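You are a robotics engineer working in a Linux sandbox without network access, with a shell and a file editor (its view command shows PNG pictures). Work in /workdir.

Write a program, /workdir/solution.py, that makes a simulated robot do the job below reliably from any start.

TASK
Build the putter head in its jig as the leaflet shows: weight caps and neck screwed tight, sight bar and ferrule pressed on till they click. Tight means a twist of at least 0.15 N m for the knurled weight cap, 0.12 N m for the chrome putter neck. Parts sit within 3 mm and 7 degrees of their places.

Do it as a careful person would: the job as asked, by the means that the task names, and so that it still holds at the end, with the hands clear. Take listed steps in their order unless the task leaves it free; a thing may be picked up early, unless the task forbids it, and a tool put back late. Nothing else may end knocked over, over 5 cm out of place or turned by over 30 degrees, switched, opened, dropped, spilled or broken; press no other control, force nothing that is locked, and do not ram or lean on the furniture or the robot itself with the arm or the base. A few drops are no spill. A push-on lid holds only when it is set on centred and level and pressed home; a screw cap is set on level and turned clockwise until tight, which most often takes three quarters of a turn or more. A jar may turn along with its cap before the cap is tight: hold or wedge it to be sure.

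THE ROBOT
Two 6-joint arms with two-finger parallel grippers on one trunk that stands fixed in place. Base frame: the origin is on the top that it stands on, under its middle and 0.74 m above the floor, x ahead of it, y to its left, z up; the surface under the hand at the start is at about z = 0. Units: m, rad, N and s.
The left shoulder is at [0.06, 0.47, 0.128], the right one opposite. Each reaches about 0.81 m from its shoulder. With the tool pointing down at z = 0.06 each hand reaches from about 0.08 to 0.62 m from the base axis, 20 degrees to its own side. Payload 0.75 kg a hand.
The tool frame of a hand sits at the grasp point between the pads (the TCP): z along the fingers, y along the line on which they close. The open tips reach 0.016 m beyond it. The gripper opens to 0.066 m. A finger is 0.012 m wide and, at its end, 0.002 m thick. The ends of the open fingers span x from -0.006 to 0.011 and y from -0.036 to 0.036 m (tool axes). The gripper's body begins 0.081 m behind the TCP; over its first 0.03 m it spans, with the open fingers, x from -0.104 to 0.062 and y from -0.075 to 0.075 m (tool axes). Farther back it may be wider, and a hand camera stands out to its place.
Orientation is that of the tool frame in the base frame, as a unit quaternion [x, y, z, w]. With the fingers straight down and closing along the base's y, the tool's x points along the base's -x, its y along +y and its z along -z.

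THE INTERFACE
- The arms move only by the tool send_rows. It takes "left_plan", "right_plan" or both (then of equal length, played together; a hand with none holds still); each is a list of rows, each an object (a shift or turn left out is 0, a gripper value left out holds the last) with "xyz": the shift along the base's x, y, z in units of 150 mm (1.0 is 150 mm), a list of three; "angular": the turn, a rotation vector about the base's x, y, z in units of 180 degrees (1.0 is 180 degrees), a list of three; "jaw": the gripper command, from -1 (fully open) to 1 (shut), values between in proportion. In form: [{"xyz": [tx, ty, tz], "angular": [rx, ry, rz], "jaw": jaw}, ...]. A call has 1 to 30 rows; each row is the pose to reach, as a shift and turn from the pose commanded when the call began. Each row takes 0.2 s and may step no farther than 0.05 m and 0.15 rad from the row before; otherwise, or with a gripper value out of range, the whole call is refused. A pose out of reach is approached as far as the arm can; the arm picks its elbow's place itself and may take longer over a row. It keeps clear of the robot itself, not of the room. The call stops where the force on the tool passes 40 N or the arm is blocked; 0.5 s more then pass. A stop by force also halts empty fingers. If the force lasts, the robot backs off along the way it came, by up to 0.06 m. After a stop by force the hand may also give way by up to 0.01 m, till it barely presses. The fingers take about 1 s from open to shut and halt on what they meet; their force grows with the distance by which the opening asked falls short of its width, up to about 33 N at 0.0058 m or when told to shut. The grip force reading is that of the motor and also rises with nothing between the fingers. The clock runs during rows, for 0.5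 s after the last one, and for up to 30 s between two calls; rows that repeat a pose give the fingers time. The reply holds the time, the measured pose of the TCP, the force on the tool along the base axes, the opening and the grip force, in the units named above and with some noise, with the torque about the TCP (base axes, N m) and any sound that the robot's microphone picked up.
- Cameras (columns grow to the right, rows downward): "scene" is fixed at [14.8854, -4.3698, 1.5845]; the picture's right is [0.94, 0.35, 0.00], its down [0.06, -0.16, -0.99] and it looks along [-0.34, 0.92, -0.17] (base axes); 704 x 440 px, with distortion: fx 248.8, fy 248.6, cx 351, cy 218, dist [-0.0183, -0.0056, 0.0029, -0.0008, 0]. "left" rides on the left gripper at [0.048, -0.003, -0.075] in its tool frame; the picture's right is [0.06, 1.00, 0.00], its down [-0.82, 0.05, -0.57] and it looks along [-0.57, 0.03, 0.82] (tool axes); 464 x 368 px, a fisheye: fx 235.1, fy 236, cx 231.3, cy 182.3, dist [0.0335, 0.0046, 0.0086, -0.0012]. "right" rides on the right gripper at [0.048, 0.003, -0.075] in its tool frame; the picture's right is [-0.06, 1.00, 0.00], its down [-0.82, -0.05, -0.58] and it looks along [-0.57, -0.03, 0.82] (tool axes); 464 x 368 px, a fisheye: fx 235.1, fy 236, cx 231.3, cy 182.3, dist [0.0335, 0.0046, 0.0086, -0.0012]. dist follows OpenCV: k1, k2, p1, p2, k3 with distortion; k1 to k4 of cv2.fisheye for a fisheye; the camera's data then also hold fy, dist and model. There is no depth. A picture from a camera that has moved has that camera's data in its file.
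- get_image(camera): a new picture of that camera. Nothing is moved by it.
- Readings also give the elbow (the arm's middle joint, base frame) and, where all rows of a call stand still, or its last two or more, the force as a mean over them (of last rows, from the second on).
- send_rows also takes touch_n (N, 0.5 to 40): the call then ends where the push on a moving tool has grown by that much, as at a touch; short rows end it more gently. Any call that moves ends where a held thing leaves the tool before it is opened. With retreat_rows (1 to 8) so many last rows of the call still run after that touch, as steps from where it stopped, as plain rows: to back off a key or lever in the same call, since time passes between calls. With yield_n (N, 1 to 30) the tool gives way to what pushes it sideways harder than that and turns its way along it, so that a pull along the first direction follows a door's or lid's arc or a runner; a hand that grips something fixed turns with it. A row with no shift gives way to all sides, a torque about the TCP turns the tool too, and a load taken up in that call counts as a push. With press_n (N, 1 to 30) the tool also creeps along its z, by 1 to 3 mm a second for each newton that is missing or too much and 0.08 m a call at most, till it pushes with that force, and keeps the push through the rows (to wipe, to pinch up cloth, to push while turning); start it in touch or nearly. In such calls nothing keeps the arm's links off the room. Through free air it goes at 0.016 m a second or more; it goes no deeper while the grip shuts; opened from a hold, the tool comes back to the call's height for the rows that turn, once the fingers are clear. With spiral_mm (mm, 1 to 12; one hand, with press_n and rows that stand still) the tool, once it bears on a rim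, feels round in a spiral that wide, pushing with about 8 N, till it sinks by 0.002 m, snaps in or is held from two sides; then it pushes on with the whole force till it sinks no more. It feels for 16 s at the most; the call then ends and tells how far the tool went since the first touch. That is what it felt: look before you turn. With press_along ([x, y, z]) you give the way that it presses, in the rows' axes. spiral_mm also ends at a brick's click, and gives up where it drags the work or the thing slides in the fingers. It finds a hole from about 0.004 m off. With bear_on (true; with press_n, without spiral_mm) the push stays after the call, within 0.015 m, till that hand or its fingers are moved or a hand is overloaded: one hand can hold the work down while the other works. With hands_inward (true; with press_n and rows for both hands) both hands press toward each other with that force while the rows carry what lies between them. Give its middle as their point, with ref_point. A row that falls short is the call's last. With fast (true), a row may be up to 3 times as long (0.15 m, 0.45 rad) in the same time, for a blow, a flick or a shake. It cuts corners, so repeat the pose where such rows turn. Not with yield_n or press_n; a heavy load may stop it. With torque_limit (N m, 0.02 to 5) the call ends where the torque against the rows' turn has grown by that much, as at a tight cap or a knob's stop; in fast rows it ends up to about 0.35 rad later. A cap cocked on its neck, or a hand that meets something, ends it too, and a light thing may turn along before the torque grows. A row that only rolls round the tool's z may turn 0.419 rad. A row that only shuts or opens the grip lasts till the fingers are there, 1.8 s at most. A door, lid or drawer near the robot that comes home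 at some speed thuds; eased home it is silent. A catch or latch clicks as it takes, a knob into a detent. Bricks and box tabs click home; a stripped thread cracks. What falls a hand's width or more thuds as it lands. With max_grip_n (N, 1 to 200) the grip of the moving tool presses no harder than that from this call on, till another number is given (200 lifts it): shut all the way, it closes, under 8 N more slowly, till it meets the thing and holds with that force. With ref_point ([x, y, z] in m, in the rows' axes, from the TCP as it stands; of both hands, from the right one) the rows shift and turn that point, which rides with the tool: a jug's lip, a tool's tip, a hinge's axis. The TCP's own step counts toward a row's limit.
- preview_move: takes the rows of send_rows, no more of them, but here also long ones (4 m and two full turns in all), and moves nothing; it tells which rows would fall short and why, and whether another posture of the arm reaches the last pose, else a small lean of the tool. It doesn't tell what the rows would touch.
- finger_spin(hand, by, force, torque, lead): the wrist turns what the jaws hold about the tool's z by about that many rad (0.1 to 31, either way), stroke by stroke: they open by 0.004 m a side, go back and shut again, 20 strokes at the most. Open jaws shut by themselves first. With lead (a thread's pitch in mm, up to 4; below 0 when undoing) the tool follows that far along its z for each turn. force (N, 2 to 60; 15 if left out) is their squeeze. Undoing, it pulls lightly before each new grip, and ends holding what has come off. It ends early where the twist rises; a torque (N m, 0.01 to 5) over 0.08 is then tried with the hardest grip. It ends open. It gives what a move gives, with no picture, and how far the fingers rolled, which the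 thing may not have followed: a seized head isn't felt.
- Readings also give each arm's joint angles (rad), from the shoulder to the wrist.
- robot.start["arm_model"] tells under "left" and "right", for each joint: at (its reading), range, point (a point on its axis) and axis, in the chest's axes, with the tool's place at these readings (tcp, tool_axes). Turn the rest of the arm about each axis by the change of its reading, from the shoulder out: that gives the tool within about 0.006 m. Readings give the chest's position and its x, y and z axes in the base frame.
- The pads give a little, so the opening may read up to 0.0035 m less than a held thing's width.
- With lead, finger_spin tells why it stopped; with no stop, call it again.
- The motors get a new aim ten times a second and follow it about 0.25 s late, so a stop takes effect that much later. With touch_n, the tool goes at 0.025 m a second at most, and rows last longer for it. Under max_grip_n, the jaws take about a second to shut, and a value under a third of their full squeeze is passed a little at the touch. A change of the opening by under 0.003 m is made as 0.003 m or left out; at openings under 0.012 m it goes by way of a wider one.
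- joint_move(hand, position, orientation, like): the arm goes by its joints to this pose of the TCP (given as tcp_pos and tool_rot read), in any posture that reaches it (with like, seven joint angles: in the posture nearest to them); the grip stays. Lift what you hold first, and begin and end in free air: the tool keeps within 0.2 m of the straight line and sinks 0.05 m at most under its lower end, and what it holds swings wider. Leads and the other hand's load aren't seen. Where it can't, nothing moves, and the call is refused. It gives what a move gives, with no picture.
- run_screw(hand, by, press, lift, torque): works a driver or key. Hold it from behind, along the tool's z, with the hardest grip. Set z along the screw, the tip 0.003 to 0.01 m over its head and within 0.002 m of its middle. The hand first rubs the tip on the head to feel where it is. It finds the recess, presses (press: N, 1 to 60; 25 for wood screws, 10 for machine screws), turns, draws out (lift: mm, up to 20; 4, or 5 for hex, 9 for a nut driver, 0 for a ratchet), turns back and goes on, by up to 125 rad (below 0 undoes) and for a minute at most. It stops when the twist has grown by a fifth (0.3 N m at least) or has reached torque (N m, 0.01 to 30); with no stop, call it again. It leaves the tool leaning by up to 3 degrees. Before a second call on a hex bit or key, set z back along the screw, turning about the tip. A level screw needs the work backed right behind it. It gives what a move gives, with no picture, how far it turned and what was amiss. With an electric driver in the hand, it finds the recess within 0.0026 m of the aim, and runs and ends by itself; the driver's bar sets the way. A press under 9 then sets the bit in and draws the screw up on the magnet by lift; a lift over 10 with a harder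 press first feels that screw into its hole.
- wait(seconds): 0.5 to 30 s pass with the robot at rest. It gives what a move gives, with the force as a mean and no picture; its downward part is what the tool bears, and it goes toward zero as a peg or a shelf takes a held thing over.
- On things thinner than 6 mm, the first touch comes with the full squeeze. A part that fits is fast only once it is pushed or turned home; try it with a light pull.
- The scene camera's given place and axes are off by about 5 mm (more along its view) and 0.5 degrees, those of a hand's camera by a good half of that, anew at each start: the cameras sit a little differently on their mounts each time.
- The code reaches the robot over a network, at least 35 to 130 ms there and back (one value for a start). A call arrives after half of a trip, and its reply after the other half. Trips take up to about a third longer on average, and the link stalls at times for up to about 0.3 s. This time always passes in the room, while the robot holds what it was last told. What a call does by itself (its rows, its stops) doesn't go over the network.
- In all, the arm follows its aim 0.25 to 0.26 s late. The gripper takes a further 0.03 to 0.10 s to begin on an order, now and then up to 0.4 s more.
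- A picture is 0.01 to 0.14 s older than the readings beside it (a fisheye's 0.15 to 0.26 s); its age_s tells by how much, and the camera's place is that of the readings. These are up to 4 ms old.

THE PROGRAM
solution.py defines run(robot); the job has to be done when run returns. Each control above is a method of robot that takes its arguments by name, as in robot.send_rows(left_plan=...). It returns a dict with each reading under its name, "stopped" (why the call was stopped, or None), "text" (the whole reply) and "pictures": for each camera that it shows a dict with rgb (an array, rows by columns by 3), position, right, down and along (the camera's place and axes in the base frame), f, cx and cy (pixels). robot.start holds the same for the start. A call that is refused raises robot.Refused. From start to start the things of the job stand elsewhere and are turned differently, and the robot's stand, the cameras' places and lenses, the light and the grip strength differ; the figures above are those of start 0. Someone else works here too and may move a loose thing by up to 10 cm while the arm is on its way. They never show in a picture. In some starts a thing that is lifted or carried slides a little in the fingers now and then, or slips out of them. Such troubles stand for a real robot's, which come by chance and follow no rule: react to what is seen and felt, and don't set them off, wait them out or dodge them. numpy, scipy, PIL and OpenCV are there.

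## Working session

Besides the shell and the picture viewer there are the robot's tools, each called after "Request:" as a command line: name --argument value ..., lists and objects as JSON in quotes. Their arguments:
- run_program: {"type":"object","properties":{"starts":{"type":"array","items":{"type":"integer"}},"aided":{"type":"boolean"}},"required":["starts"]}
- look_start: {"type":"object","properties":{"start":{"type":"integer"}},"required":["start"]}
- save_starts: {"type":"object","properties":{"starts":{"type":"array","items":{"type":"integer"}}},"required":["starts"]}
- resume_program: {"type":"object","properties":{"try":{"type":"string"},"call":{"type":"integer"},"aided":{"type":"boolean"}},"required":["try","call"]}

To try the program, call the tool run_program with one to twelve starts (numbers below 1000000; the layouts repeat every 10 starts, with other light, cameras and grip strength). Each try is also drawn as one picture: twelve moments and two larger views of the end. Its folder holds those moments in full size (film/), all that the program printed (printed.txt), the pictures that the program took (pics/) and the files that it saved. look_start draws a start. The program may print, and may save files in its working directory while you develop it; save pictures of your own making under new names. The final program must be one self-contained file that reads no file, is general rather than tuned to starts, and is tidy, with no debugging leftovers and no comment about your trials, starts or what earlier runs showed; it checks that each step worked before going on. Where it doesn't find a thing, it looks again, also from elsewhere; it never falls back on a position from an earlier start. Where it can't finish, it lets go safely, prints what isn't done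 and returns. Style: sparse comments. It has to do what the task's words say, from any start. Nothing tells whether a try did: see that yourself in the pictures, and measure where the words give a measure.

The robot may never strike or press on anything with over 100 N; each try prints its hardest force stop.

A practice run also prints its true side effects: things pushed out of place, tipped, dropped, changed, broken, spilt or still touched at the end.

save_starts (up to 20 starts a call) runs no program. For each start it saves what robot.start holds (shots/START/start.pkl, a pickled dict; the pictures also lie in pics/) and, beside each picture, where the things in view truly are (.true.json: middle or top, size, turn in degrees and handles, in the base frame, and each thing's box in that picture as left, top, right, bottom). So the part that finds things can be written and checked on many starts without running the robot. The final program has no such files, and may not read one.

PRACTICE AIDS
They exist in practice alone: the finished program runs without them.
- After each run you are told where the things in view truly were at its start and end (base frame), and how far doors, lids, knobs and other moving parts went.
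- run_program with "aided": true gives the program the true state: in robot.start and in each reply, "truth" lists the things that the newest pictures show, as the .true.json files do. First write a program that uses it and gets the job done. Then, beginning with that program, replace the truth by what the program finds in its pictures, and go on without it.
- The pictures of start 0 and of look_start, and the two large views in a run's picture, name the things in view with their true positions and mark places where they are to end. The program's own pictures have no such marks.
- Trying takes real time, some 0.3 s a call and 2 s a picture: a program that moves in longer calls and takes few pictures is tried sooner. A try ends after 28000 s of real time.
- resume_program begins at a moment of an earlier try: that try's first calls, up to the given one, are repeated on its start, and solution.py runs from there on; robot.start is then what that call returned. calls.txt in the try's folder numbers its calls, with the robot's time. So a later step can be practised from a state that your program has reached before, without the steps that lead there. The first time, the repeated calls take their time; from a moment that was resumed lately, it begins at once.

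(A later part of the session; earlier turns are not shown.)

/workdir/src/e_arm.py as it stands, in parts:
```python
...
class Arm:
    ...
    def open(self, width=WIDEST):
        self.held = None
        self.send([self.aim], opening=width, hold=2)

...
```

```bash
cd /workdir && cat src/g_job.py; cat tools/devtail.py tools/build.py tools/fake.py
```

```text
# ---------------------------------------------------------------- the job

class Seat:
    """Where a part belongs (mm): it enters `entry` above its place, within `play`, and is let go `short` of it."""

    def __init__(self, part, base, place, entry, play, short=0, lead=(0, 0, 0), second=None, twist=None, clicks=False):
        self.part, self.base, self.T = part, base, at_mm(*place)
        self.entry, self.play, self.short, self.lead = entry * MM, play * MM, short * MM, np.array(lead) * MM
        self.second, self.twist, self.clicks = second and second * MM, twist, clicks
        self.fast = False

    def world(self):
        return self.base.world() @ self.T


def leaflet_steps(kit):
    frame, deck = kit.frame, BAR_TOP + PLATE_THICK
    steps = [Seat(frame, kit.jig, (0, 5, JIG_TOP), 9, 1.4),
             Seat(kit.damper, frame, (0, POCKET_Y, 6), 14, 1.0, short=7),
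             Seat(kit.insert, frame, (0, SLOT_Y, 3), 17, 0.6, short=4)]
    for pair, z, twist in ((kit.brass, WING_TOP, None), (kit.red, WING_TOP + 8, None), (kit.caps, WING_TOP + 16, 0.22)):
        steps += [Seat(part, frame, (s * STUD_X, STUD_Y, z), STUD_TOP - z, 1.1, twist=twist) for part, s in zip(pair, (1, -1))]
    return steps + [
        Seat(kit.plate, frame, (0, PIN_Y, BAR_TOP), NECK_STUD_TOP - BAR_TOP, 1.0, lead=(PIN_X, 0, 0), second=PIN_TOP - BAR_TOP),
        Seat(kit.bar, frame, (0, PIN_Y + 45, deck), 3.2, 0.6, clicks=True),
        Seat(kit.neck, frame, (PIN_X, PIN_Y, deck), NECK_STUD_TOP - deck, 1.1, twist=0.18),
        Seat(kit.ferrule, frame, (PIN_X, PIN_Y, deck + NECK_SHOULDER), NECK_TOP - NECK_SHOULDER, 0.8, clicks=True)]


HOPS = [(0, 0)] + [(r * np.cos(a * DEG), r * np.sin(a * DEG)) for r, angles in (
    (1.2, (0, 180, 60, 240, 120, 300)), (2.4, (0, 180)), (2.1, (30, 210, 330, 150, 90, 270))) for a in angles]


class Job(Cell):
    def prepare(self):
        self.survey()
        arm, T = self.vantage(self.kit.jig.T[:3, 3], 0.0)
        self.travel(arm, T, WIDEST)
        if not self.orient(arm, arm.look(), self.kit.jig):
            raise Failed("the jig isn't found")

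    def install(self, seat):
        """Gets one part into its seat, starting over from wherever it lies when something goes wrong."""
        part, trouble = seat.part, None
        for _ in range(10):
            try:
                if part in self.missing:
                    self.find(part)
                arm, hold, start, end, direct = self.next_carry(part, raised(seat.world(), seat.short))
                self.pick(arm, part, hold, start)
                if not direct:
                    self.set_down(arm, end)
                    continue
                seat.T = inv(seat.base.world()) @ raised(end, -seat.short)
                self.enter(arm, seat)
                self.fasten(arm, seat, hold)
                self.confirm(arm, seat)
                return
            except Failed as e:
                trouble = e
                note("TROUBLE", part.name, repr(e))  # dev
                self.recover(part, isinstance(e, Lost))
        raise Failed(str(trouble))

    def recover(self, part, lost):
        arm = min(self.arms, key=lambda a: a.parked)
        if arm.held and not lost:
            try:
                arm.rise(0.03)
                return self.put_aside(arm)
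            except Failed:
                lost = True
        if lost:
            part.attach(None)
            self.missing.add(part)
        arm.ease()
        arm.open(min(WIDEST, arm.width + 8 * MM))
        arm.rise(max(0.01, 0.1 - arm.tool.T[2, 3]))

    # ------------------------------------------------------------ taking and setting down

    def pick(self, arm, part, hold, start):
        part.place(start)
        self.travel(arm, raised(start @ hold.T, HOVER), WIDEST)
        for height in (0.02, 0):
            if not self.locate(arm, part):
                self.mirages += [part.middle()] * (part in self.unconfirmed)
                raise Lost(f"the {part.name} isn't where it was")
            goal = part.world() @ hold.T
            if self.effort(arm, goal, hold.width, part, 2 * MM) == np.inf:
                raise Failed(f"the {part.name} can't be taken this way")
            if height:
                arm.line(raised(goal, height))
        self.unconfirmed.discard(part)
        openings = np.minimum(hold.width + np.array([12, 8, 5]) * MM, WIDEST)
        arm.open(max(openings, key=lambda w: min(arm.room(arm.angles(goal), w, self.nearby(goal, part))[0], 1.5 * MM)))
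        arm.line(goal, 0.008)
        if not arm.steer(goal, TIPS, 0.6 * MM):
            raise Lost(f"the fingers don't get round the {part.name}")
        arm.open(0)
        note("shut", arm.width / MM, show6(gap(arm.tool.T, goal)), arm.force)  # dev
        if not -3.8 * MM < arm.width - hold.width < 2.5 * MM or arm.width < 1.5 * MM:
            raise Lost(f"the fingers missed the {part.name}")
        self.locate(arm, part, 2)
        part.attach(arm.tool)
        arm.held = part
        note(" in hand vs plan", show6(gap(part.T, inv(hold.T))))  # dev
        arm.rise(0.012, step=0.004)
        arm.rise(0.015)

    def set_down(self, arm, end):
        part = arm.held
        self.travel(arm, raised(end, 0.02) @ inv(part.T))
        self.check_hold(arm, arm.look())
        snap(arm, "down " + part.name)  # dev
        arm.line(raised(end, 0.005) @ inv(part.T))
        arm.line(raised(end, -0.005) @ inv(part.T), 0.003, touching=True)
        there = part.world()
        note("set down", show6(gap(there, end)))  # dev
        self.release(arm, None, pose(np.r_[there[:2, 3], end[2, 3]], end[:3, :3]))
        if part in self.landmarks:
            self.bearings.forget(part, 4, 2)

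    def put_aside(self, arm):
        part = arm.held
        ends = [flat(x, y, 0, yaw_of(part.world())) @ resting(part) for x, y, _ in self.free_spots(part, [arm], 6)]
        self.set_down(arm, min(ends, key=lambda T: self.effort(arm, raised(T, 2 * MM) @ inv(part.T), arm.width, part)))

    def release(self, arm, base, T):
        part = arm.held
        arm.ease()
        arm.open(arm.width + 8 * MM)
        part.parent = base
        part.place(T)
        arm.rise(0.028, step=0.007)

    # ------------------------------------------------------------ seating

    def check_work(self, arm):
        """Looks at the jig, at the frame in it, and at the part in the fingers."""
        view, frame = arm.look(), self.kit.frame
        if not self.orient(arm, view, self.kit.jig):
            raise Failed("the jig isn't seen")
        if frame.parent is self.kit.jig:
            match = fit(view, self.scene(arm), self.family(frame), frame, sigma(0.2, 0.2, rz=0.2), reaches=(2, 2))
            frame.T = match.T if match.share > 0.4 else frame.T
            note(" frame", match.share, show(frame.T))  # dev
        if arm.held:
            self.check_hold(arm, view)
            snap(arm, "over " + arm.held.name)  # dev
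        return view

    def height(self, seat):
        """How far the held part is above its place."""
        return (apply(seat.part.world(), seat.lead) - apply(seat.world(), seat.lead))[2]

    def probe(self, arm, seat, place, entry, span):
        """Aims the held part at a place and lets it down a little; tells how far it got below `entry`."""
        part = arm.held
        goal, point = raised(place, entry) @ inv(part.T), apply(part.T, seat.lead)
        arm.steer(goal, point, max(0.3 * MM, seat.play / 3), 0.003, span)
        arm.follow([arm.dipped(point, apply(goal, point)[2] - d * MM) for d in (-1, 2, 5)], touching=True)
        note("PROBE", part.name, show6(gap(place, seat.world())), "->", show6(gap(part.world(), raised(seat.world(), entry))), arm.force)  # dev
        return entry - self.height(seat)

    def here(self, seat, turn=0.0):
        """The seat's pose, slid to where the held part has entered and turned about that point."""
        R, at = rot(UP * turn) @ seat.world()[:3, :3], apply(seat.part.world(), seat.lead)
        return pose(np.r_[at[:2], seat.world()[2, 3]] - R @ seat.lead, R)

    def enter(self, arm, seat):
        """Brings the held part over its seat, and hops about till it goes in."""
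        part = arm.held
        self.travel(arm, raised(seat.world(), seat.entry + 0.02) @ inv(part.T))
        for height in (0.009, 0.003):
            self.check_work(arm)
            arm.line(raised(seat.world(), seat.entry + height) @ inv(part.T))
        across = yaw_of(arm.tool.T @ pose(R=DOWN)) + np.pi / 2 * (part in (self.kit.insert, self.kit.bar))
        for k, hop in enumerate(HOPS):
            if k % 3 == 0:
                self.check_work(arm)
            place = nudged(seat.world(), np.r_[rot(UP * across) @ [*hop, 0] * seat.play, 0, 0, 0])
            sunk = self.probe(arm, seat, place, seat.entry, 0 if part.name in ROUND else 0.06 if seat.second else 0.03)
            if sunk > (1.6 * MM if seat.twist or seat.entry < 5 * MM else 2.2 * MM) and self.descend(arm, seat):
                return
            arm.ease()
            arm.rise(seat.entry + 0.0035 - self.height(seat), step=0.004)
        raise Failed(f"the {part.name} doesn't go into its place")

    def descend(self, arm, seat):
        """Takes a part that has entered down to its place; tells whether it got there."""
        part = arm.held
        if seat.second:
            for turn in (0, 0.7, -0.7, 1.4, -1.4, None):
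                if turn is None:
                    return False
                place = self.here(seat, turn * DEG)
                arm.line(raised(place, seat.second + 0.003) @ inv(part.T), 0.004, touching=True)
                if self.probe(arm, seat, place, seat.second, 0.09) > 2.2 * MM:
                    break
        turn = wrap(yaw_of(part.world()) - yaw_of(seat.world()))
        arm.line(raised(self.here(seat, turn), seat.short - 0.002) @ inv(part.T), 0.004, touching=True)
        note("descended", part.name, self.height(seat) / MM, arm.force)  # dev
        if seat.twist:
            return self.height(seat) < seat.entry - 1.6 * MM
        if seat.clicks:
            return self.press(arm, apply(part.T, seat.lead), lambda: "click" in arm.heard, (6, 12, 18, 24, 30))
        enough = 2 * MM if seat.short else 1.2 * MM
        return self.press(arm, part.T[:3, 3], lambda: self.height(seat) < seat.short + enough, (4, 9, 16) if seat.short else (4, 8))

    def press(self, arm, point, done, forces):
        arm.heard = ""
        for force in forces:
            if done() or not arm.push(point, force):
                break
            note(" push", force, apply(arm.tool.T, point) / MM, arm.force, arm.width / MM)  # dev
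        return done()

    def fasten(self, arm, seat, hold):
        part = arm.held
        if seat.twist:
            arm.ease()
            arm.held = None
            part.attach(seat.base)
            for _ in range(3):
                arm.read(self.robot.finger_spin(hand=arm.side, by=18, force=15, torque=seat.twist, lead=1.0))
                arm.resync()
                note("spin", show(arm.tool.T), arm.width / MM, arm.torque)  # dev
                if arm.stopped:
                    break
            arm.held = part
        self.release(arm, seat.base, seat.world())

    def proud(self, arm, seat):
        """How far a part that was let go stands above its place."""
        arm.open()
        view, part = self.check_work(arm), seat.part
        part.T = seat.T
        nudges = grid(z=(12, 1)) + np.eye(6)[2] * 10 * MM
        match = best_fit(view, self.scene(arm), [part], part, sigma(0.2, 0.2, 3, 0.3, 0.3, 0.3), nudges)
        part.T = match.T
        note("PROUD", part.name, match.share, show6(gap(match.T, seat.T)))  # dev
        snap(arm, "free " + part.name)  # dev
        if match.share < 0.35:
            raise Lost(f"the {part.name} isn't seen in its place")
        return match.T[2, 3] - seat.T[2, 3]

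    def confirm(self, arm, seat):
        for _ in range(3):
            if self.proud(arm, seat) < 1.5 * MM:
                seat.part.T = seat.T
                return
            if not seat.short:
                break
            arm = self.tamp(seat)
        raise Failed(f"the {seat.part.name} isn't home")

    def tamp(self, seat):
        """Pushes a part home with the tips of the shut fingers."""
        part = seat.part
        top = part.corners[:, 2].max()
        poses = [(part.world(), 0)]
        _, *plan = self.carry_plan(part, poses, poses, grips=[((0, 0, top / MM + 1), 0, 0)])
        if not plan:
            raise Failed(f"no arm reaches the {part.name}")
        arm, hold = plan[:2]
        self.travel(arm, raised(part.world() @ hold.T, 0.015), 0)
        self.check_work(arm)
        goal = raised(part.world() @ hold.T, 0.002)
        arm.line(goal)
        arm.steer(goal, TIPS, 0.8 * MM)
        home = raised(seat.world() @ hold.T, -1 * MM)
        arm.line(raised(home, -0.002), 0.003, touching=True)
        note("tamp", show6(gap(arm.tool.T, home)), arm.force)  # dev
        self.press(arm, TIPS, lambda: arm.tool.T[2, 3] - home[2, 3] < 0.7 * MM, (6, 12, 20, 28))
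        note("tamped", show6(gap(arm.tool.T, home)), arm.force)  # dev
        arm.ease()
        arm.rise(0.03)
        return arm


def run(robot):
    job = Job(robot)
    steps = leaflet_steps(job.kit)
    try:
        job.prepare()
        while steps:
            job.install(steps[0])
            steps.pop(0)
    except (Failed, robot.Refused) as e:
        print(f"Not finished: {e}. Not fitted: {', '.join(seat.part.name for seat in steps)}.")
    for arm in job.arms:
        if not arm.parked:
            job.park(arm)


import pickle, time, traceback, base64
np.set_printoptions(suppress=True, linewidth=200, precision=2)
CALLS, SNAPS, CELL, CKPT, TRUTH = [], [], [], {}, []
SKIP = True


def show(T):
    flip = T[2, 2] < 0
    S = T @ pose(R=DOWN) if flip else T
    return "(%.1f %.1f %.1f y%.1f t%.1f)" % (*(T[:3, 3] / MM), yaw_of(S) / DEG, tilt_of(S) / DEG)


def show6(d):
    return "[%.2f %.2f %.2f | %.2f %.2f %.2f]" % (*(d[:3] / MM), *(d[3:] / DEG))


LOG = open("notes.txt", "w")


def note(*a):
    print("#%d" % len(CALLS), *[("%.2f" % x if isinstance(x, (float, np.floating)) else [round(float(y), 2) for y in x] if isinstance(x, list) else x) for x in a], file=LOG, flush=True)


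KEY = {"frame": "frame", "face insert": "insert", "damper": "damper", "brass ring": "brass", "red ring": "red weight", "weight cap": "cap",
       "crown plate": "crown", "sight bar": "sight", "neck": "neck", "ferrule": "ferrule", "peg board": "board", "plate rest": "rest"}


def truth_of(body):
    c = [t for t in TRUTH if KEY.get(body.name, "?") in t["name"]]
    if not c:
        return "no truth"
    t = min(c, key=lambda t: norm(np.array(t["centre"]) - body.middle()))
    return "true %s yaw %s tilt %s, est-true %s" % (np.array(t["centre"]) / MM, t["yaw"], t["tilt"], ((body.middle() - t["centre"]) / MM).round(1))


def snap(arm, tag):
    c = CELL[0]
    n = max(i for i, k in enumerate(CALLS) if k[0] == "get_image") + 1
    SNAPS.append(dict(n=n, side=arm.side, tag=tag, cam=arm.camera.T.copy(), tool=arm.tool.T.copy(), width=arm.width, q=arm.q.copy(), truth=list(TRUTH),
                      bodies=[b.world().copy() for b in c.kit.bodies + [c.kit.leaflet]], held=c.kit.bodies.index(arm.held) if arm.held else None))
    if TRUTH and CURRENT:
        note("  truth", tag, show(CURRENT[0].world()), truth_of(CURRENT[0]))


class Recorder:
    def __init__(self, robot):
        self.robot, self.start, self.Refused = robot, robot.start, robot.Refused

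    def __getattr__(self, name):
        def call(**k):
            r = getattr(self.robot, name)(**k)
            CALLS.append((name, k, {a: b for a, b in r.items() if a != "pictures"}))
            if r.get("truth"):
                TRUTH[:] = r["truth"]["things"] if isinstance(r["truth"], dict) else r["truth"]
            extra = [l for l in r["text"].split("\n") if not l.startswith(("time", "left", "right", "chest", "head", "stops so far"))]
            if name != "get_image" and (extra or r["stopped"]):
                note("REPLY", name, r["stopped"], "|", " / ".join(extra))
            return r
        return call


real_run, real_init, real_install, real_prepare = run, Cell.__init__, Job.install, Job.prepare
CURRENT, DONE = [], []
ARM_STATE = ("offset", "shift", "slack", "aim", "parked")


def init(self, robot):
    CELL.append(self)
    if RESUME:
        now, robot.start = robot.start, RESUME["start"]
    real_init(self, robot)
    if RESUME:
        robot.start = now


def state(job):
    B = job.kit.bodies + [job.kit.leaflet]
    start = dict(job.robot.start if not RESUME else RESUME["start"])
    start["pictures"] = {k: {a: b for a, b in p.items() if a != "rgb"} for k, p in start["pictures"].items()}
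    start.pop("truth", None)
    return dict(start=start, bodies=[(b.T.copy(), B.index(b.parent) if b.parent in B else None) for b in B], P=job.bearings.P.copy(),
                arms=[({k: np.copy(getattr(a, k)) for k in ARM_STATE}, a.camera.T.copy()) for a in job.arms],
                missing=[B.index(b) for b in job.missing], done=len(DONE), call=len(CALLS) + (RESUME["call"] if RESUME else 0))


def prepare(job):
    if not RESUME:
        return real_prepare(job)
    B = job.kit.bodies + [job.kit.leaflet]
    for b, (T, p) in zip(B, RESUME["bodies"]):
        b.T, b.parent = T, None if p is None else B[p]
    job.bearings.P, job.missing = RESUME["P"], {B[k] for k in RESUME["missing"]}
    for a, (s, cam) in zip(job.arms, RESUME["arms"]):
        for k in ARM_STATE:
            setattr(a, k, s[k] if s[k].ndim else bool(s[k]))
        a.camera.T = cam
        if a.side + "_tcp_pos" in job.robot.start:
            a.read(job.robot.start)


def install(job, seat):
    if RESUME and len(DONE) < RESUME["done"] or len(DONE) >= LAST:
        return DONE.append(None)
    CKPT[len(DONE)] = state(job)
    CURRENT[:] = [seat.part]
    n = len(CALLS)
    note("=== STEP", len(DONE), seat.part.name)
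    try:
        real_install(job, seat)
        DONE.append("%s:%d" % (seat.part.name[:5], len(CALLS) - n))
    except Failed as e:
        note("STEP FAILED", seat.part.name, e)
        DONE.append("%s:FAILED" % seat.part.name[:5])
        if not SKIP or seat.part is job.kit.frame:
            raise


Cell.__init__, Job.install, Job.prepare = init, install, prepare


def run(robot):
    t = time.process_time()
    try:
        real_run(Recorder(robot))
    except Exception:
        note(traceback.format_exc())
        print(traceback.format_exc()[-400:])
    pickle.dump(dict(calls=CALLS, snaps=SNAPS, start=robot.start, ckpt=CKPT), open("log.pkl", "wb"))
    print(*[d for d in DONE if d], "calls", len(CALLS), "pics", sum(c[0] == "get_image" for c in CALLS), "cpu %.0f" % (time.process_time() - t))
"""build.py dev|final [last=N] [resume=RUN:START:STEP] [extra.py ...]"""
import sys,glob,pickle,base64
mode=sys.argv[1] if len(sys.argv)>1 else 'dev'
opt=dict(a.split('=') for a in sys.argv[2:] if '=' in a)
s=''.join(open(f).read() for f in sorted(glob.glob('/workdir/src/*.py')))
if mode=='final':
    s=''.join(l for l in s.splitlines(True) if not l.rstrip().endswith('# dev'))
else:
    s+=open('/workdir/tools/devtail.py').read()
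    s+=f"\nLAST = {opt.get('last',99)}\nRESUME = None\n"
    if 'resume' in opt:
        r,st,k=opt['resume'].split(':')
        c=pickle.load(open(f'/workdir/runs/{int(r):03d}_start{st}/log.pkl','rb'))['ckpt'][int(k)]
        s+=f"RESUME = pickle.loads(base64.b64decode({base64.b64encode(pickle.dumps(c))!r}))\n";print('resume at call',c['call'])
    s+=''.join(open(a).read() for a in sys.argv[2:] if '=' not in a)
compile(s,'solution.py','exec')
open('/workdir/solution.py','w').write(s);print(len(s.splitlines()),'lines')
"""Dry run with an ideal robot and a rendered world; catches crashes and shows the plans."""
import sys,pickle,os,numpy as np
os.makedirs('/tmp/fake',exist_ok=True);os.chdir('/tmp/fake')
src=open('/workdir/solution.py').read()
g={};exec(compile(src,'solution.py','exec'),g)
from types import SimpleNamespace as NS
G=NS(**g);MM=1e-3
from scipy.spatial.transform import Rotation
class Fake:
    class Refused(Exception): pass
    def __init__(s,st):
        s.start=st;s.ch={k:G.Chain(st,k) for k in('left','right')}
        s.q={k:np.array(st[k+'_joint angles'])[G.Chain.JOINTS] for k in s.ch};s.w={k:0.066 for k in s.ch}
    def reply(s,text=''):
        r=dict(stopped=None,text=text)
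        for k,c in s.ch.items():
            T=c.pose(s.q[k]);r[k+'_joint angles']=np.insert(s.q[k],2,0);r[k+'_tcp_pos']=T[:3,3];r[k+'_tool_rot']=Rotation.from_matrix(T[:3,:3]).as_quat()
            r[k+'_ft_force']=r[k+'_wrist_torque']=np.zeros(3);r[k+'_gripper_width']=s.w[k];r[k+'_gripper_force']=0
        return r
    def send_rows(s,left_plan=None,right_plan=None,**o):
        job=G.CELL[0];k='left' if left_plan else 'right';rows=left_plan or right_plan;arm=[a for a in job.arms if a.side==k][0]
        assert 1<=len(rows)<=30
        last=np.zeros(6)
        for r in rows:
            d=np.r_[np.array(r['xyz'])*.15,np.array(r['angular'])*np.pi]
            assert np.linalg.norm(d[:3]-last[:3])<=.05 and np.linalg.norm(G.rotvec(G.rot(d[3:])@G.rot(last[3:]).T))<=.15;last=d
        aim=s.ch[k].solve(G.nudged(s.ch[k].pose(arm.aim),last),arm.aim)
        if aim is None: print('aim out of reach');aim=arm.aim
        q=aim-arm.sag(aim);q=aim-arm.sag(q);p=arm.play(q);s.q[k]=np.clip(s.q[k],q-p,q+p)
        if 'jaw' in rows[-1]:
            w=(1-rows[-1]['jaw'])/2*.066
            if w<1e-4 and G.CURRENT and G.CURRENT[0].distance(G.apply(arm.tool.T,G.TIPS-[0,0,.002]))<.002: w=G.GRIPS[G.CURRENT[0].name][0][2]*MM-.001
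            s.w[k]=w
        return s.reply('sound: click')
    def finger_spin(s,hand,**o):
        r=s.reply();r['stopped']='the twist rose';s.w[hand]+=.008;return r
    def wait(s,**o): return s.reply()
    def get_image(s,camera):
        job=G.CELL[0];pic=dict(s.start['pictures'][camera])
        if camera=='scene': return dict(pictures={camera:pic},text='',stopped=None)
        arm=[a for a in job.arms if a.side==camera][0];v=G.View(pic,arm.camera);h,w=pic['rgb'].shape[:2]
        uv=np.stack(np.meshgrid(np.arange(w),np.arange(h)),-1).reshape(-1,2).astype(float)
        col=v.predict(job.scene(arm),uv)[0];col[col[:,0]<0]=150
        pic['rgb']=G.cv2.GaussianBlur(col.reshape(h,w,3).astype(np.float32),(0,0),.7).astype(np.uint8)
        return dict(pictures={camera:pic},text='',stopped=None)
for n in sys.argv[1:]:
    for k in ('CELL','CALLS','DONE'): g[k].clear()
    g['run'](Fake(pickle.load(open(f'/workdir/shots/{n}/start.pkl','rb'))))
```

```bash
cd /workdir; ls runs | tail -20; cat tools/ed.py tools/snaps.py; ls runs/011_start1; ls shots/1 shots/1/pics
```

```text
002_start1
004_start6
005_start6
006_start6
007_start6
008_start6
009_start6
010_start3
010_start4
011_start1
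011_start2
011_start3
011_start5
011_start7
011_start8
def edit(p,*pairs):
    p='/workdir/'+p;s=open(p).read()
    for a,b in pairs:
        assert s.count(a)==1,(p,a,s.count(a));s=s.replace(a,b)
    open(p,'w').write(s)
def between(p,a,b,new):
    """replaces from the start of a up to (not including) b"""
    p='/workdir/'+p;s=open(p).read();assert s.count(a)==1,(a,s.count(a));i=s.index(a);j=s.index(b,i) if b else len(s)
    open(p,'w').write(s[:i]+new+s[j:])
"""usage: snaps.py RUN n[,n..] [cols scale x0 y0 x1 y1]; n = picture call number"""
import sys;sys.path.insert(0,'/workdir/tools')
from dev import *
from types import SimpleNamespace as NS
loadsrc(globals(),['a_geom.py','b_models.py','c_see.py','d_find.py','e_arm.py','../tools/ba.py'])
def rundir(r):
    r=str(r).split(':');return glob.glob(f'/workdir/runs/{int(r[0]):03d}_start'+(r[1] if r[1:] else '*'))[0]
_ORDER={}
def loadpic(d,n,side):
    if d not in _ORDER:
        ns=[int(l.split()[0]) for l in open(d+'/calls.txt') if 'get_image' in l]
        fs=sorted([f for f in glob.glob(d+'/pics/*.png') if int(os.path.basename(f).split('_')[0])>0],key=lambda f:int(os.path.basename(f).split('_')[0]))
        assert len(ns)==len(fs),(len(ns),len(fs));_ORDER[d]=dict(zip(ns,fs))
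    f=_ORDER[d][n];j=json.load(open(f[:-4]+'.json'));j['rgb']=cv2.imread(f)[...,::-1].copy();return j
def restore(d,s):
    kit=Kit();tool=Body('tool',[],s['tool'].copy());B=kit.bodies+[kit.leaflet]
    for b,T in zip(B,s['bodies']): b.parent=None;b.T=T.copy()
    if s['held'] is not None: B[s['held']].attach(tool)
    H=[]
    for g in (1,-1):
        f,k=finger_solids(g);H.append(Body('finger',f,pose((0,g*s['width']/2,0)),tool));H.append(Body('knuckle',k,None,H[-1]))
    return View(loadpic(d,s['n'],s['side']),Body('camera',[],s['cam'],tool)),kit,B+H,tool
if __name__=='__main__':
    d=rundir(sys.argv[1]);S={s['n']:s for s in pickle.load(open(d+'/log.pkl','rb'))['snaps']}
    a=[float(x) for x in sys.argv[3:]];a+=[3,3,130,20,340,220][len(a):];ims=[]
    for n in sys.argv[2].split(','):
        raw=n.endswith('r');s=S[int(n.rstrip('r'))];v,kit,scene,tool=restore(d,s)
        im=draw(v,scene,[b for b in scene if b.name not in VAGUE][:1 if raw else None] ,int(a[1]),[int(x) for x in a[2:]]).copy()
        if raw: im=cv2.resize(((v.rgb/255)**0.75*255).astype(np.uint8)[int(a[3]):int(a[5]),int(a[2]):int(a[4]),::-1],None,fx=int(a[1]),fy=int(a[1]),interpolation=cv2.INTER_CUBIC)
        cv2.putText(im,f"{s['n']} {s['tag']}",(4,14),0,0.5,(0,255,255),1);ims.append(im)
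    mont(ims,'/workdir/view/a.png',int(a[0]),1)
calls.txt
film
film.png
log.pkl
notes.txt
pics
printed.txt
solution.py
shots/1:
pics
start.pkl

shots/1/pics:
000_left.json
000_left.png
000_left.true.json
000_right.json
000_right.png
000_right.true.json
000_scene.json
000_scene.png
000_scene.true.json
```

View /workdir/shots/1/pics/000_scene.png

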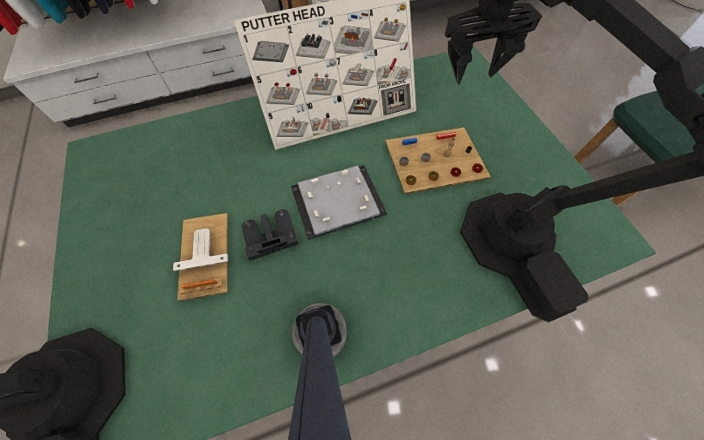

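```bash
cd /workdir && grep -n "STEP" runs/011_start1/notes.txt | head -30; awk '/STEP 7 /,/STEP 8 /' runs/011_start1/notes.txt | cut -c1-260 | head -60; cat runs/011_start1/printed.txt | tail -30 | cut -c1-400
```

```text
8:#3 === STEP 0 frame
37:#39 === STEP 1 damper
662:#234 STEP FAILED damper the damper is nowhere to be seen
663:#234 === STEP 2 face insert
729:#371 === STEP 3 brass ring
765:#401 === STEP 4 brass ring
800:#439 === STEP 5 red ring
839:#484 === STEP 6 red ring
874:#521 === STEP 7 weight cap
912:#577 STEP FAILED weight cap the right arm can't reach
913:#577 === STEP 8 weight cap
947:#612 STEP FAILED weight cap the right arm can't reach
948:#612 === STEP 9 crown plate
1004:#674 === STEP 10 sight bar
1317:#1003 STEP FAILED sight bar the fingers don't get round the sight bar
1318:#1003 === STEP 11 neck
1354:#1035 STEP FAILED neck the right arm can't reach
1355:#1035 === STEP 12 ferrule
1543:#1160 STEP FAILED ferrule no arm reaches the ferrule and its place
#521 === STEP 7 weight cap
#521 plan weight cap right lean 0 cost 1.01 True (330.1 -324.5 27.2 y23.3 t0.0) (319.1 -166.6 53.2 y60.7 t0.0)
#521 route right 0 0.50 18.03
#523 orient right peg board 0.81 [-0.89 0.60 0.59 | 0.17 0.12 -0.23] global [-0.89 0.60 0.59 | 0.17 0.12 -0.23]
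#523 locate weight cap 0.68 [0.08 -0.03 0.00 | -0.00 0.00 -0.02]
#523   truth locate weight cap (330.1 -324.6 8.0 y113.3 t0.0) true [ 327. -327.   14.] yaw -97.0 tilt 0, est-true [ 3.1  2.4 -0.6]
#525 orient right peg board 0.81 [-0.07 -0.43 0.17 | 0.05 0.05 0.04] global [-0.97 0.22 0.75 | 0.22 0.16 -0.19]
#525 locate weight cap 0.76 [-0.24 -0.06 0.00 | 0.00 -0.00 0.16]
#525   truth locate weight cap (330.2 -324.4 8.0 y113.4 t0.0) true [ 327. -327.   14.] yaw -97.0 tilt 0, est-true [ 3.2  2.6 -0.6]
#534  steer 7 0 [-0.18  0.57 -0.  ] -0.60 [ 0.28  0.24 -0.26]
#535 shut 22.00 [0.15 -0.40 -0.48 | -0.34 -0.15 0.30] [-0.3  0.4 -0.2]
#536 orient right peg board 0.71 [0.05 -0.12 -0.04 | -0.11 0.06 0.10] global [-0.92 0.16 0.70 | 0.11 0.22 -0.08]
#536 locate weight cap 0.58 [0.32 0.69 0.00 | 0.00 0.00 -0.18]
#536   truth locate weight cap (330.9 -324.8 8.0 y113.3 t0.0) true [ 328. -327.   14.] yaw -95.0 tilt 0, est-true [ 2.9  2.2 -0.6]
#536  in hand vs plan [-0.49 0.07 -0.52 | -0.44 -0.09 0.58]
#538 route right 0 0.67 18.02
#540 orient right jig 0.67 [0.93 0.07 -0.02 | -0.04 0.55 -0.05] global [0.93 0.07 -0.02 | -0.04 0.55 -0.05]
#540  frame 0.60 (0.0 4.9 14.0 y0.2 t0.0)
#540 hold weight cap 0.58 [0.00 -0.03 0.14 | -0.00 -0.03 0.00] slid 0.59 [0.25 -0.04 -0.33 | -0.00 -0.03 -0.00] 22.00
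#540   truth over weight cap (319.6 -166.4 60.7 y150.8 t0.5) true [ 317. -169.   67.] yaw -58.0 tilt 0, est-true [ 2.7  2.5 -0.9]
#542 orient right jig 0.65 [0.26 0.10 0.08 | -0.02 0.06 0.01] global [1.06 0.15 0.06 | -0.06 0.60 -0.04]
#542  frame 0.60 (-0.0 4.9 14.0 y0.1 t0.0)
#542 hold weight cap 0.69 [0.00 -0.01 -0.07 | -0.00 -0.04 0.00] slid 0.69 [0.22 0.01 -0.45 | -0.00 -0.08 0.00] 22.00
#542   truth over weight cap (320.2 -166.8 48.6 y150.8 t0.3) true [ 318. -169.   55.] yaw -58.0 tilt 0, est-true [ 2.2  2.2 -1. ]
#544 orient right jig 0.66 [-0.16 -0.21 0.08 | -0.01 0.03 -0.07] global [0.82 -0.06 0.16 | -0.08 0.62 -0.12]
#544  frame 0.59 (-0.1 4.9 14.0 y0.1 t0.0)
#544 hold weight cap 0.69 [0.00 -0.02 0.00 | -0.00 -0.04 0.00] slid 0.68 [0.23 0.02 -0.44 | 0.01 -0.07 0.00] 22.00
#544   truth over weight cap (318.2 -167.1 43.2 y150.8 t0.1) true [ 316. -170.   49.] yaw -58.0 tilt 1, est-true [ 2.2  2.9 -0.4]
#549  steer 5 1 [-0.36 -0.09 -0.  ] -0.64 [ 0.26  0.12 -0.05]
#550 PROBE weight cap [0.00 0.00 0.00 | 0.00 0.00 0.00] -> [0.52 1.56 -0.07 | 0.08 -0.13 -0.06] [-1.8 -3.2  8.3]
#564  steer 12 1 [ 0.31 -0.02 -0.  ] -0.44 [ 0.49 -0.22 -0.07]
#565 PROBE weight cap [0.63 1.16 0.00 | 0.00 0.00 0.00] -> [0.09 1.95 -0.09 | -0.32 0.19 0.03] [-0.1 -1.1  9. ]
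#569  steer 2 1 [ 0.26 -0.04 -0.  ] -0.98 [ 0.44  0.14 -0.62]
#570 PROBE weight cap [-0.63 -1.16 0.00 | 0.00 0.00 0.00] -> [-0.23 -0.69 -3.58 | -0.50 -0.19 0.68] [ 0.1 -0.6  3.2]
#571 descended weight cap 2.51 [-0.1 -0.2 13.4]
#573 REPLY finger_spin the twist at the wrist rose to the torque asked for | fingers rolled: 2.967 / strokes: 4 / stopped: the twist at the wrist rose to the torque asked for
#573 spin (319.6 -167.3 41.2 y-127.3 t0.1) 66.00 [ 0.09 -0.03  0.55]
#575 TROUBLE weight cap Failed("the right arm can't reach")
#577 STEP FAILED weight cap the right arm can't reach
#577 === STEP 8 weight cap
frame:36 dampe:FAILED face :137 brass:30 brass:38 red r:45 red r:37 weigh:FAILED weigh:FAILED crown:62 sight:FAILED neck:FAILED ferru:FAILED calls 1162 pics 204 cpu 189
```

```bash
cd /workdir && for s in 1 2 3 5 7 8; do echo "--- $s"; grep -E "descended (weight|neck)|finger_spin|spin \(|PROUD (weight|neck)" runs/011_start$s/notes.txt | cut -c1-230 | head -16; done
```

```text
--- 1
#571 descended weight cap 2.51 [-0.1 -0.2 13.4]
#573 REPLY finger_spin the twist at the wrist rose to the torque asked for | fingers rolled: 2.967 / strokes: 4 / stopped: the twist at the wrist rose to the torque asked for
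#573 spin (319.6 -167.3 41.2 y-127.3 t0.1) 66.00 [ 0.09 -0.03  0.55]
#606 descended weight cap 3.61 [4.3 4.  3.6]
#608 REPLY finger_spin the arm has no room for the strokes | fingers rolled: 4.084 / strokes: 6 / stopped: the arm has no room for the strokes
#608 spin (317.4 -88.7 55.5 y-121.8 t1.0) 22.00 [0.06 0.01 0.22]
#1028 descended neck 7.24 [-1.7 -2.7 19.6]
#1030 REPLY finger_spin None | fingers rolled: 2.827 / strokes: 5
#1030 spin (253.4 -174.8 62.8 y-120.7 t0.4) 66.00 [-0.02  0.1   0.47]
#1031 REPLY finger_spin the grip shut on nothing | fingers rolled: 0.0 / strokes: 0 / stopped: the grip shut on nothing
#1031 spin (247.0 -173.8 51.8 y-120.9 t1.3) 26.00 [0.18 0.03 0.2 ]
--- 2
#1245 descended weight cap 2.66 [ 0.7  1.4 11.9]
#1247 REPLY finger_spin None | fingers rolled: 2.129 / strokes: 4
#1247 spin (270.9 -164.4 46.5 y-66.7 t0.2) 65.90 [-0.07  0.06  0.02]
#1248 REPLY finger_spin the grip shut on nothing | fingers rolled: 0.541 / strokes: 2 / stopped: the grip shut on nothing
#1248 spin (277.0 -164.7 35.6 y-64.5 t0.4) 39.20 [-0.03  0.1   0.04]
#1253 PROUD weight cap 0.60 [-0.02 0.03 2.77 | 0.01 0.02 0.00]
#3852 descended neck -2.02 [ 2.5  7.1 -1.3]
#3854 REPLY finger_spin the grip shut on nothing | fingers rolled: 2.443 / strokes: 2 / stopped: the grip shut on nothing
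#3854 spin (201.8 -168.6 64.8 y92.2 t1.6) 0.00 [-0.1   0.   -0.04]
--- 3
#478 descended weight cap 2.85 [3.5 3.4 4.5]
#480 REPLY finger_spin None | fingers rolled: 6.999 / strokes: 6
#480 spin (317.4 -168.2 54.2 y-97.7 t0.6) 66.00 [ 0.07 -0.06  0.05]
#481 REPLY finger_spin the grip shut on nothing | fingers rolled: 1.379 / strokes: 2 / stopped: the grip shut on nothing
#481 spin (311.7 -154.2 55.0 y-65.4 t1.3) 0.00 [-0.03  0.11 -0.03]
#503 descended weight cap 3.44 [ 1.   1.6 12.4]
#505 REPLY finger_spin None | fingers rolled: 3.334 / strokes: 5
#505 spin (316.1 -90.6 42.1 y-117.1 t11.9) 66.00 [ 0.09 -0.05  0.08]
#506 REPLY finger_spin the arm has no room for the strokes | fingers rolled: 0.052 / strokes: 3 / stopped: the arm has no room for the strokes
#506 spin (316.0 -93.8 41.5 y-117.6 t12.3) 23.30 [ 0.04 -0.11  0.02]
--- 5
#969 descended weight cap 2.52 [-1.1 -0.5 14.4]
#971 REPLY finger_spin None | fingers rolled: 2.827 / strokes: 4
#971 spin (322.6 -171.2 39.0 y-127.9 t1.5) 65.90 [-0.08  0.01  0.06]
#972 REPLY finger_spin the jaws are shut, and hold nothing | fingers rolled: 0.0 / strokes: 0 / stopped: the jaws are shut, and hold nothing
#972 spin (325.4 -174.6 39.0 y-128.5 t1.6) 32.20 [ 0.   -0.05 -0.11]
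#1015 descended weight cap 3.64 [-1.  -0.9 13.2]
#1017 REPLY finger_spin None | fingers rolled: 4.346 / strokes: 6
#1017 spin (323.1 -91.3 48.4 y-92.9 t1.1) 65.80 [-0.08  0.02  0.07]
#1018 REPLY finger_spin None | fingers rolled: 4.189 / strokes: 5
#1018 spin (323.3 -89.0 52.1 y-92.7 t1.4) 65.90 [-0.01  0.06  0.08]
#1019 REPLY finger_spin the grip shut on nothing | fingers rolled: 0.017 / strokes: 1 / stopped: the grip shut on nothing
#1019 spin (330.4 -93.2 39.1 y-123.4 t2.8) 38.60 [-0.09 -0.05 -0.09]
#2487 descended neck 4.59 [-1.6 -3.5 19. ]
#2489 REPLY finger_spin None | fingers rolled: 7.034 / strokes: 5
#2489 spin (256.8 -174.6 58.2 y-74.0 t2.0) 65.90 [-0.06  0.09  0.1 ]
#2490 REPLY finger_spin the twist at the wrist rose to the torque asked for | fingers rolled: 3.595 / strokes: 4 / stopped: the twist at the wrist rose to the torque asked for
--- 7
#1528 descended weight cap 2.79 [ 1.6  1.6 11.9]
#1530 REPLY finger_spin None | fingers rolled: 11.17 / strokes: 9
#1530 spin (317.1 -171.1 53.0 y-97.6 t0.3) 35.10 [ 0.04 -0.07  0.08]
#1531 REPLY finger_spin None | fingers rolled: 2.321 / strokes: 4
#1531 spin (318.6 -170.2 42.2 y-108.3 t1.1) 65.90 [0.01 0.04 0.04]
#1532 REPLY finger_spin the grip shut on nothing | fingers rolled: 3.473 / strokes: 4 / stopped: the grip shut on nothing
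#1532 spin (326.4 -171.9 38.4 y-113.8 t1.8) 39.40 [-0.03  0.05 -0.01]
#1537 PROUD weight cap 0.68 [0.07 0.11 0.51 | -0.05 0.00 0.00]
#1564 descended weight cap 3.26 [0.9 2.4 9.1]
#1566 REPLY finger_spin None | fingers rolled: 7.749 / strokes: 6
#1566 spin (322.3 -90.6 41.4 y-119.8 t1.4) 65.60 [-0.06  0.09  0.06]
#1567 REPLY finger_spin the grip shut on nothing | fingers rolled: 1.641 / strokes: 2 / stopped: the grip shut on nothing
#1567 spin (325.7 -88.8 37.4 y-84.2 t1.1) 39.40 [-0.03 -0.05 -0.11]
#1572 PROUD weight cap 0.74 [-0.16 -0.04 1.18 | 0.02 -0.05 -0.00]
#3288 descended neck 3.31 [-0.4 -0.9 15.3]
#3290 REPLY finger_spin the grip shut on nothing | fingers rolled: 2.635 / strokes: 3 / stopped: the grip shut on nothing
--- 8
#787 descended weight cap 3.03 [2.9 0.8 9.9]
#789 REPLY finger_spin None | fingers rolled: 4.625 / strokes: 4
#789 spin (319.9 -170.2 46.0 y-126.1 t1.2) 65.50 [-0.03  0.07  0.07]
#790 REPLY finger_spin None | fingers rolled: 2.81 / strokes: 3
#790 spin (318.9 -171.4 45.2 y-130.2 t2.0) 65.80 [0.1  0.01 0.01]
#791 REPLY finger_spin None | fingers rolled: 4.346 / strokes: 4
#791 spin (303.9 -162.3 37.1 y-112.0 t3.6) 62.90 [-0.08  0.26  0.  ]
#796 PROUD weight cap 0.64 [0.10 0.03 2.20 | -0.03 0.00 0.00]
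#957 descended weight cap 4.90 [ 0.9 -9.8 16.4]
#959 REPLY finger_spin None | fingers rolled: 5.515 / strokes: 3
#959 spin (315.4 -172.3 39.2 y-102.4 t3.3) 65.30 [-0.06  0.07  0.  ]
#960 REPLY finger_spin the grip shut on nothing | fingers rolled: 0.035 / strokes: 2 / stopped: the grip shut on nothing
#960 spin (322.7 -176.0 36.9 y-132.1 t3.4) 32.50 [ 0.02 -0.01 -0.03]
#986 descended weight cap 3.91 [4.  5.  4.1]
#988 REPLY finger_spin None | fingers rolled: 15.359 / strokes: 6
#988 spin (319.4 -91.2 52.4 y-97.8 t0.8) 65.50 [-0.11  0.01  0.04]
```

```bash
cd /workdir && python3 - <<'E'
import pickle,collections
c=collections.Counter()
for s in (1,2,3,5,7,8):
    L=pickle.load(open(f'runs/011_start{s}/log.pkl','rb'))
    for n,k,r in L['calls']:
        if 'heard' in r: c[repr(r['heard'])]+=1
        if r.get('stopped'): c['STOP '+r['stopped'][:70]]+=1
for k,v in c.most_common(): print(v,k)
print(L['calls'][0][2].keys())
print([r['text'] for n,k,r in L['calls'] if 'heard' in r][0])
E
awk '/STEP 10 /,/STEP 11 /' runs/011_start8/notes.txt | grep -E "PROBE|descended|push|heard" | cut -c1-200 | head -12;  awk '/STEP 12 /,0' runs/011_start7/notes.txt | grep -E "PROBE|descended|push|heard" | cut -c1-200 | head -12
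```

```text
76 STOP stopped in row 6 (right hand): the force on the tool passed its limit 
65 STOP stopped in row 4 (right hand): the force on the tool passed its limit 
51 STOP stopped in row 5 (right hand): the force on the tool passed its limit 
47 STOP stopped in row 3 (right hand): the force on the tool passed its limit 
21 STOP stopped in row 2 (right hand): the force on the tool passed its limit 
13 STOP the grip shut on nothing
11 'snap'
9 STOP stopped in row 7 (right hand): the force on the tool passed its limit 
6 STOP the twist at the wrist rose to the torque asked for
4 'pop'
2 STOP the arm has no room for the strokes
1 STOP stopped in row 6 (right hand): the held thing left the tool; the comma
1 STOP stopped in row 8 (left hand): the held thing left the tool; the comman
1 STOP the jaws are shut, and hold nothing
1 STOP stopped in row 7 (right hand): the held thing left the tool; the comma
1 STOP it turns too hard, or the strokes slip, at about 0.10 N m
dict_keys(['stopped', 'text', 'time', 'left_tcp_pos', 'left_tool_rot', 'left_ft_force', 'left_wrist_torque', 'left_gripper_width', 'left_gripper_force', 'left_joint angles', 'left_elbow', 'right_tcp_pos', 'right_tool_rot', 'right_ft_force', 'right_wrist_torque', 'right_gripper_width', 'right_gripper_force', 'right_joint angles', 'right_elbow', "left joints allow a turn about the tool's z of", 'chest position', 'chest axes', 'head pan, tilt', 'truth'])
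time: 3408.7
left_tcp_pos: [0.3283, 0.5722, 0.1995]
left_tool_rot: [-0.199, 0.98, 0.005, -0.009]
left_ft_force: [0.3, -0.7, 0.1]
left_wrist_torque: [-0.01, -0.01, 0.01]
left_gripper_width: 0.0408
left_gripper_force: 0.1
left_joint angles: [-0.354, -0.22, 0.0, 1.906, -0.014, 1.473, 0.047]
left_elbow: [0.053, 0.4668, 0.4341]
right_tcp_pos: [0.2991, -0.1303, 0.0592]
right_tool_rot: [-0.01, 1.0, 0.01, -0.011]
right_ft_force: [2.4, 2.1, 10.4]
right_wrist_torque: [-0.18, 0.11, 0.07]
right_gripper_width: 0.0088
right_gripper_force: 32.5
right_joint angles: [0.944, 0.309, 0.0, 1.737, 0.033, 1.093, 0.908]
right_elbow: [0.1469, -0.3499, 0.3958]
right joints allow a turn about the tool's z of: [2.094, -3.84]
chest position: [-0.0, -0.0001, 0.1279]
chest axes: [[1.0, 0.0, 0.0001], [0.0, 1.0, 0.0], [-0.0001, 0.0, 1.0]]
head pan, tilt: [-0.182, 1.082]
heard: snap
#1732 PROBE sight bar [0.00 0.00 0.00 | 0.00 0.00 0.00] -> [0.21 0.70 -0.23 | -0.27 0.14 -0.31] [-1.7 -3.4  8.7]
#1738 PROBE sight bar [0.01 0.72 0.00 | 0.00 0.00 0.00] -> [0.35 0.73 -0.12 | -0.54 0.22 0.06] [-2.7 -4.9  6.9]
#1745 PROBE sight bar [-0.01 -0.72 0.00 | 0.00 0.00 0.00] -> [0.02 -0.69 -0.30 | -0.26 -0.23 0.20] [-2.2 -5.2  7.6]
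#1759 PROBE sight bar [-0.62 0.37 0.00 | 0.00 0.00 0.00] -> [-0.31 0.93 -0.73 | -0.21 -0.01 0.14] [-2.1 -4.3  5.2]
#1764 PROBE sight bar [0.62 -0.37 0.00 | 0.00 0.00 0.00] -> [0.10 -0.03 -1.09 | -0.78 0.02 0.24] [-3.3 -5.5  6. ]
#1770 PROBE sight bar [-0.63 -0.35 0.00 | 0.00 0.00 0.00] -> [-0.66 -0.33 -0.94 | -0.42 0.02 0.15] [-3.4 -5.7  6.5]
#1781 PROBE sight bar [0.63 0.35 0.00 | 0.00 0.00 0.00] -> [0.28 0.44 -0.65 | -0.76 0.35 -0.06] [-3.4 -3.6  6.3]
#1790 PROBE sight bar [0.02 1.44 0.00 | 0.00 0.00 0.00] -> [1.32 2.44 0.69 | 0.26 -0.30 0.14] [-0.6 -3.2  7.5]
#1796 PROBE sight bar [-0.02 -1.44 0.00 | 0.00 0.00 0.00] -> [-0.26 -0.06 -0.69 | -0.12 -0.05 0.14] [-3.2 -4.6  5.2]
#1802 PROBE sight bar [-0.62 1.10 0.00 | 0.00 0.00 0.00] -> [-0.31 0.94 -1.11 | -0.33 0.53 0.15] [-2.5 -2.2  7.2]
#1812 PROBE sight bar [0.62 -1.10 0.00 | 0.00 0.00 0.00] -> [-1.12 -0.11 -0.80 | -0.74 0.37 0.14] [-1.9 -3.4  6.8]
#1817 PROBE sight bar [0.64 1.08 0.00 | 0.00 0.00 0.00] -> [1.21 2.12 0.59 | -0.01 -0.28 0.25] [-2.1 -2.6  7.8]
#3315 PROBE ferrule [0.00 0.00 0.00 | 0.00 0.00 0.00] -> [-0.41 0.30 -2.99 | -0.61 0.66 -0.03] [-1.3 -1.4  4.2]
#3316 descended ferrule 3.65 [-0.1 -0.6 16.9]
#3317  push 6 [ 251.47 -174.53   85.48] [-0.3 -1.  14.4] 12.40
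#3318 REPLY send_rows None | heard: snap
#3318  push 12 [ 250.97 -175.06   84.16] [ 0.5  1.6 22.2] 12.40
#3319  push 18 [ 249.43 -177.98   68.73] [ 3.5  7.2 17.3] 11.60
#3320  push 24 [ 242.07 -190.07   42.67] [-0.1  1.7 21. ] 5.90
#3326 PROBE ferrule [0.47 0.84 0.00 | 0.00 0.00 0.00] -> [0.66 1.81 -3.10 | -0.54 0.74 0.31] [-1.5 -1.5 -1.8]
#3327 descended ferrule -0.06 [ 0.9  0.2 -0.8]
#3328  push 6 [ 251.83 -175.45   77.92] [ 0.7  0.5 -1.3] 3.50
#3329  push 12 [ 247.14 -183.76   62.74] [ 1.5  0.8 -1.2] 3.50
#3330  push 18 [ 240.38 -195.74   39.48] [-0.1  0.9 -1.4] 3.50
```

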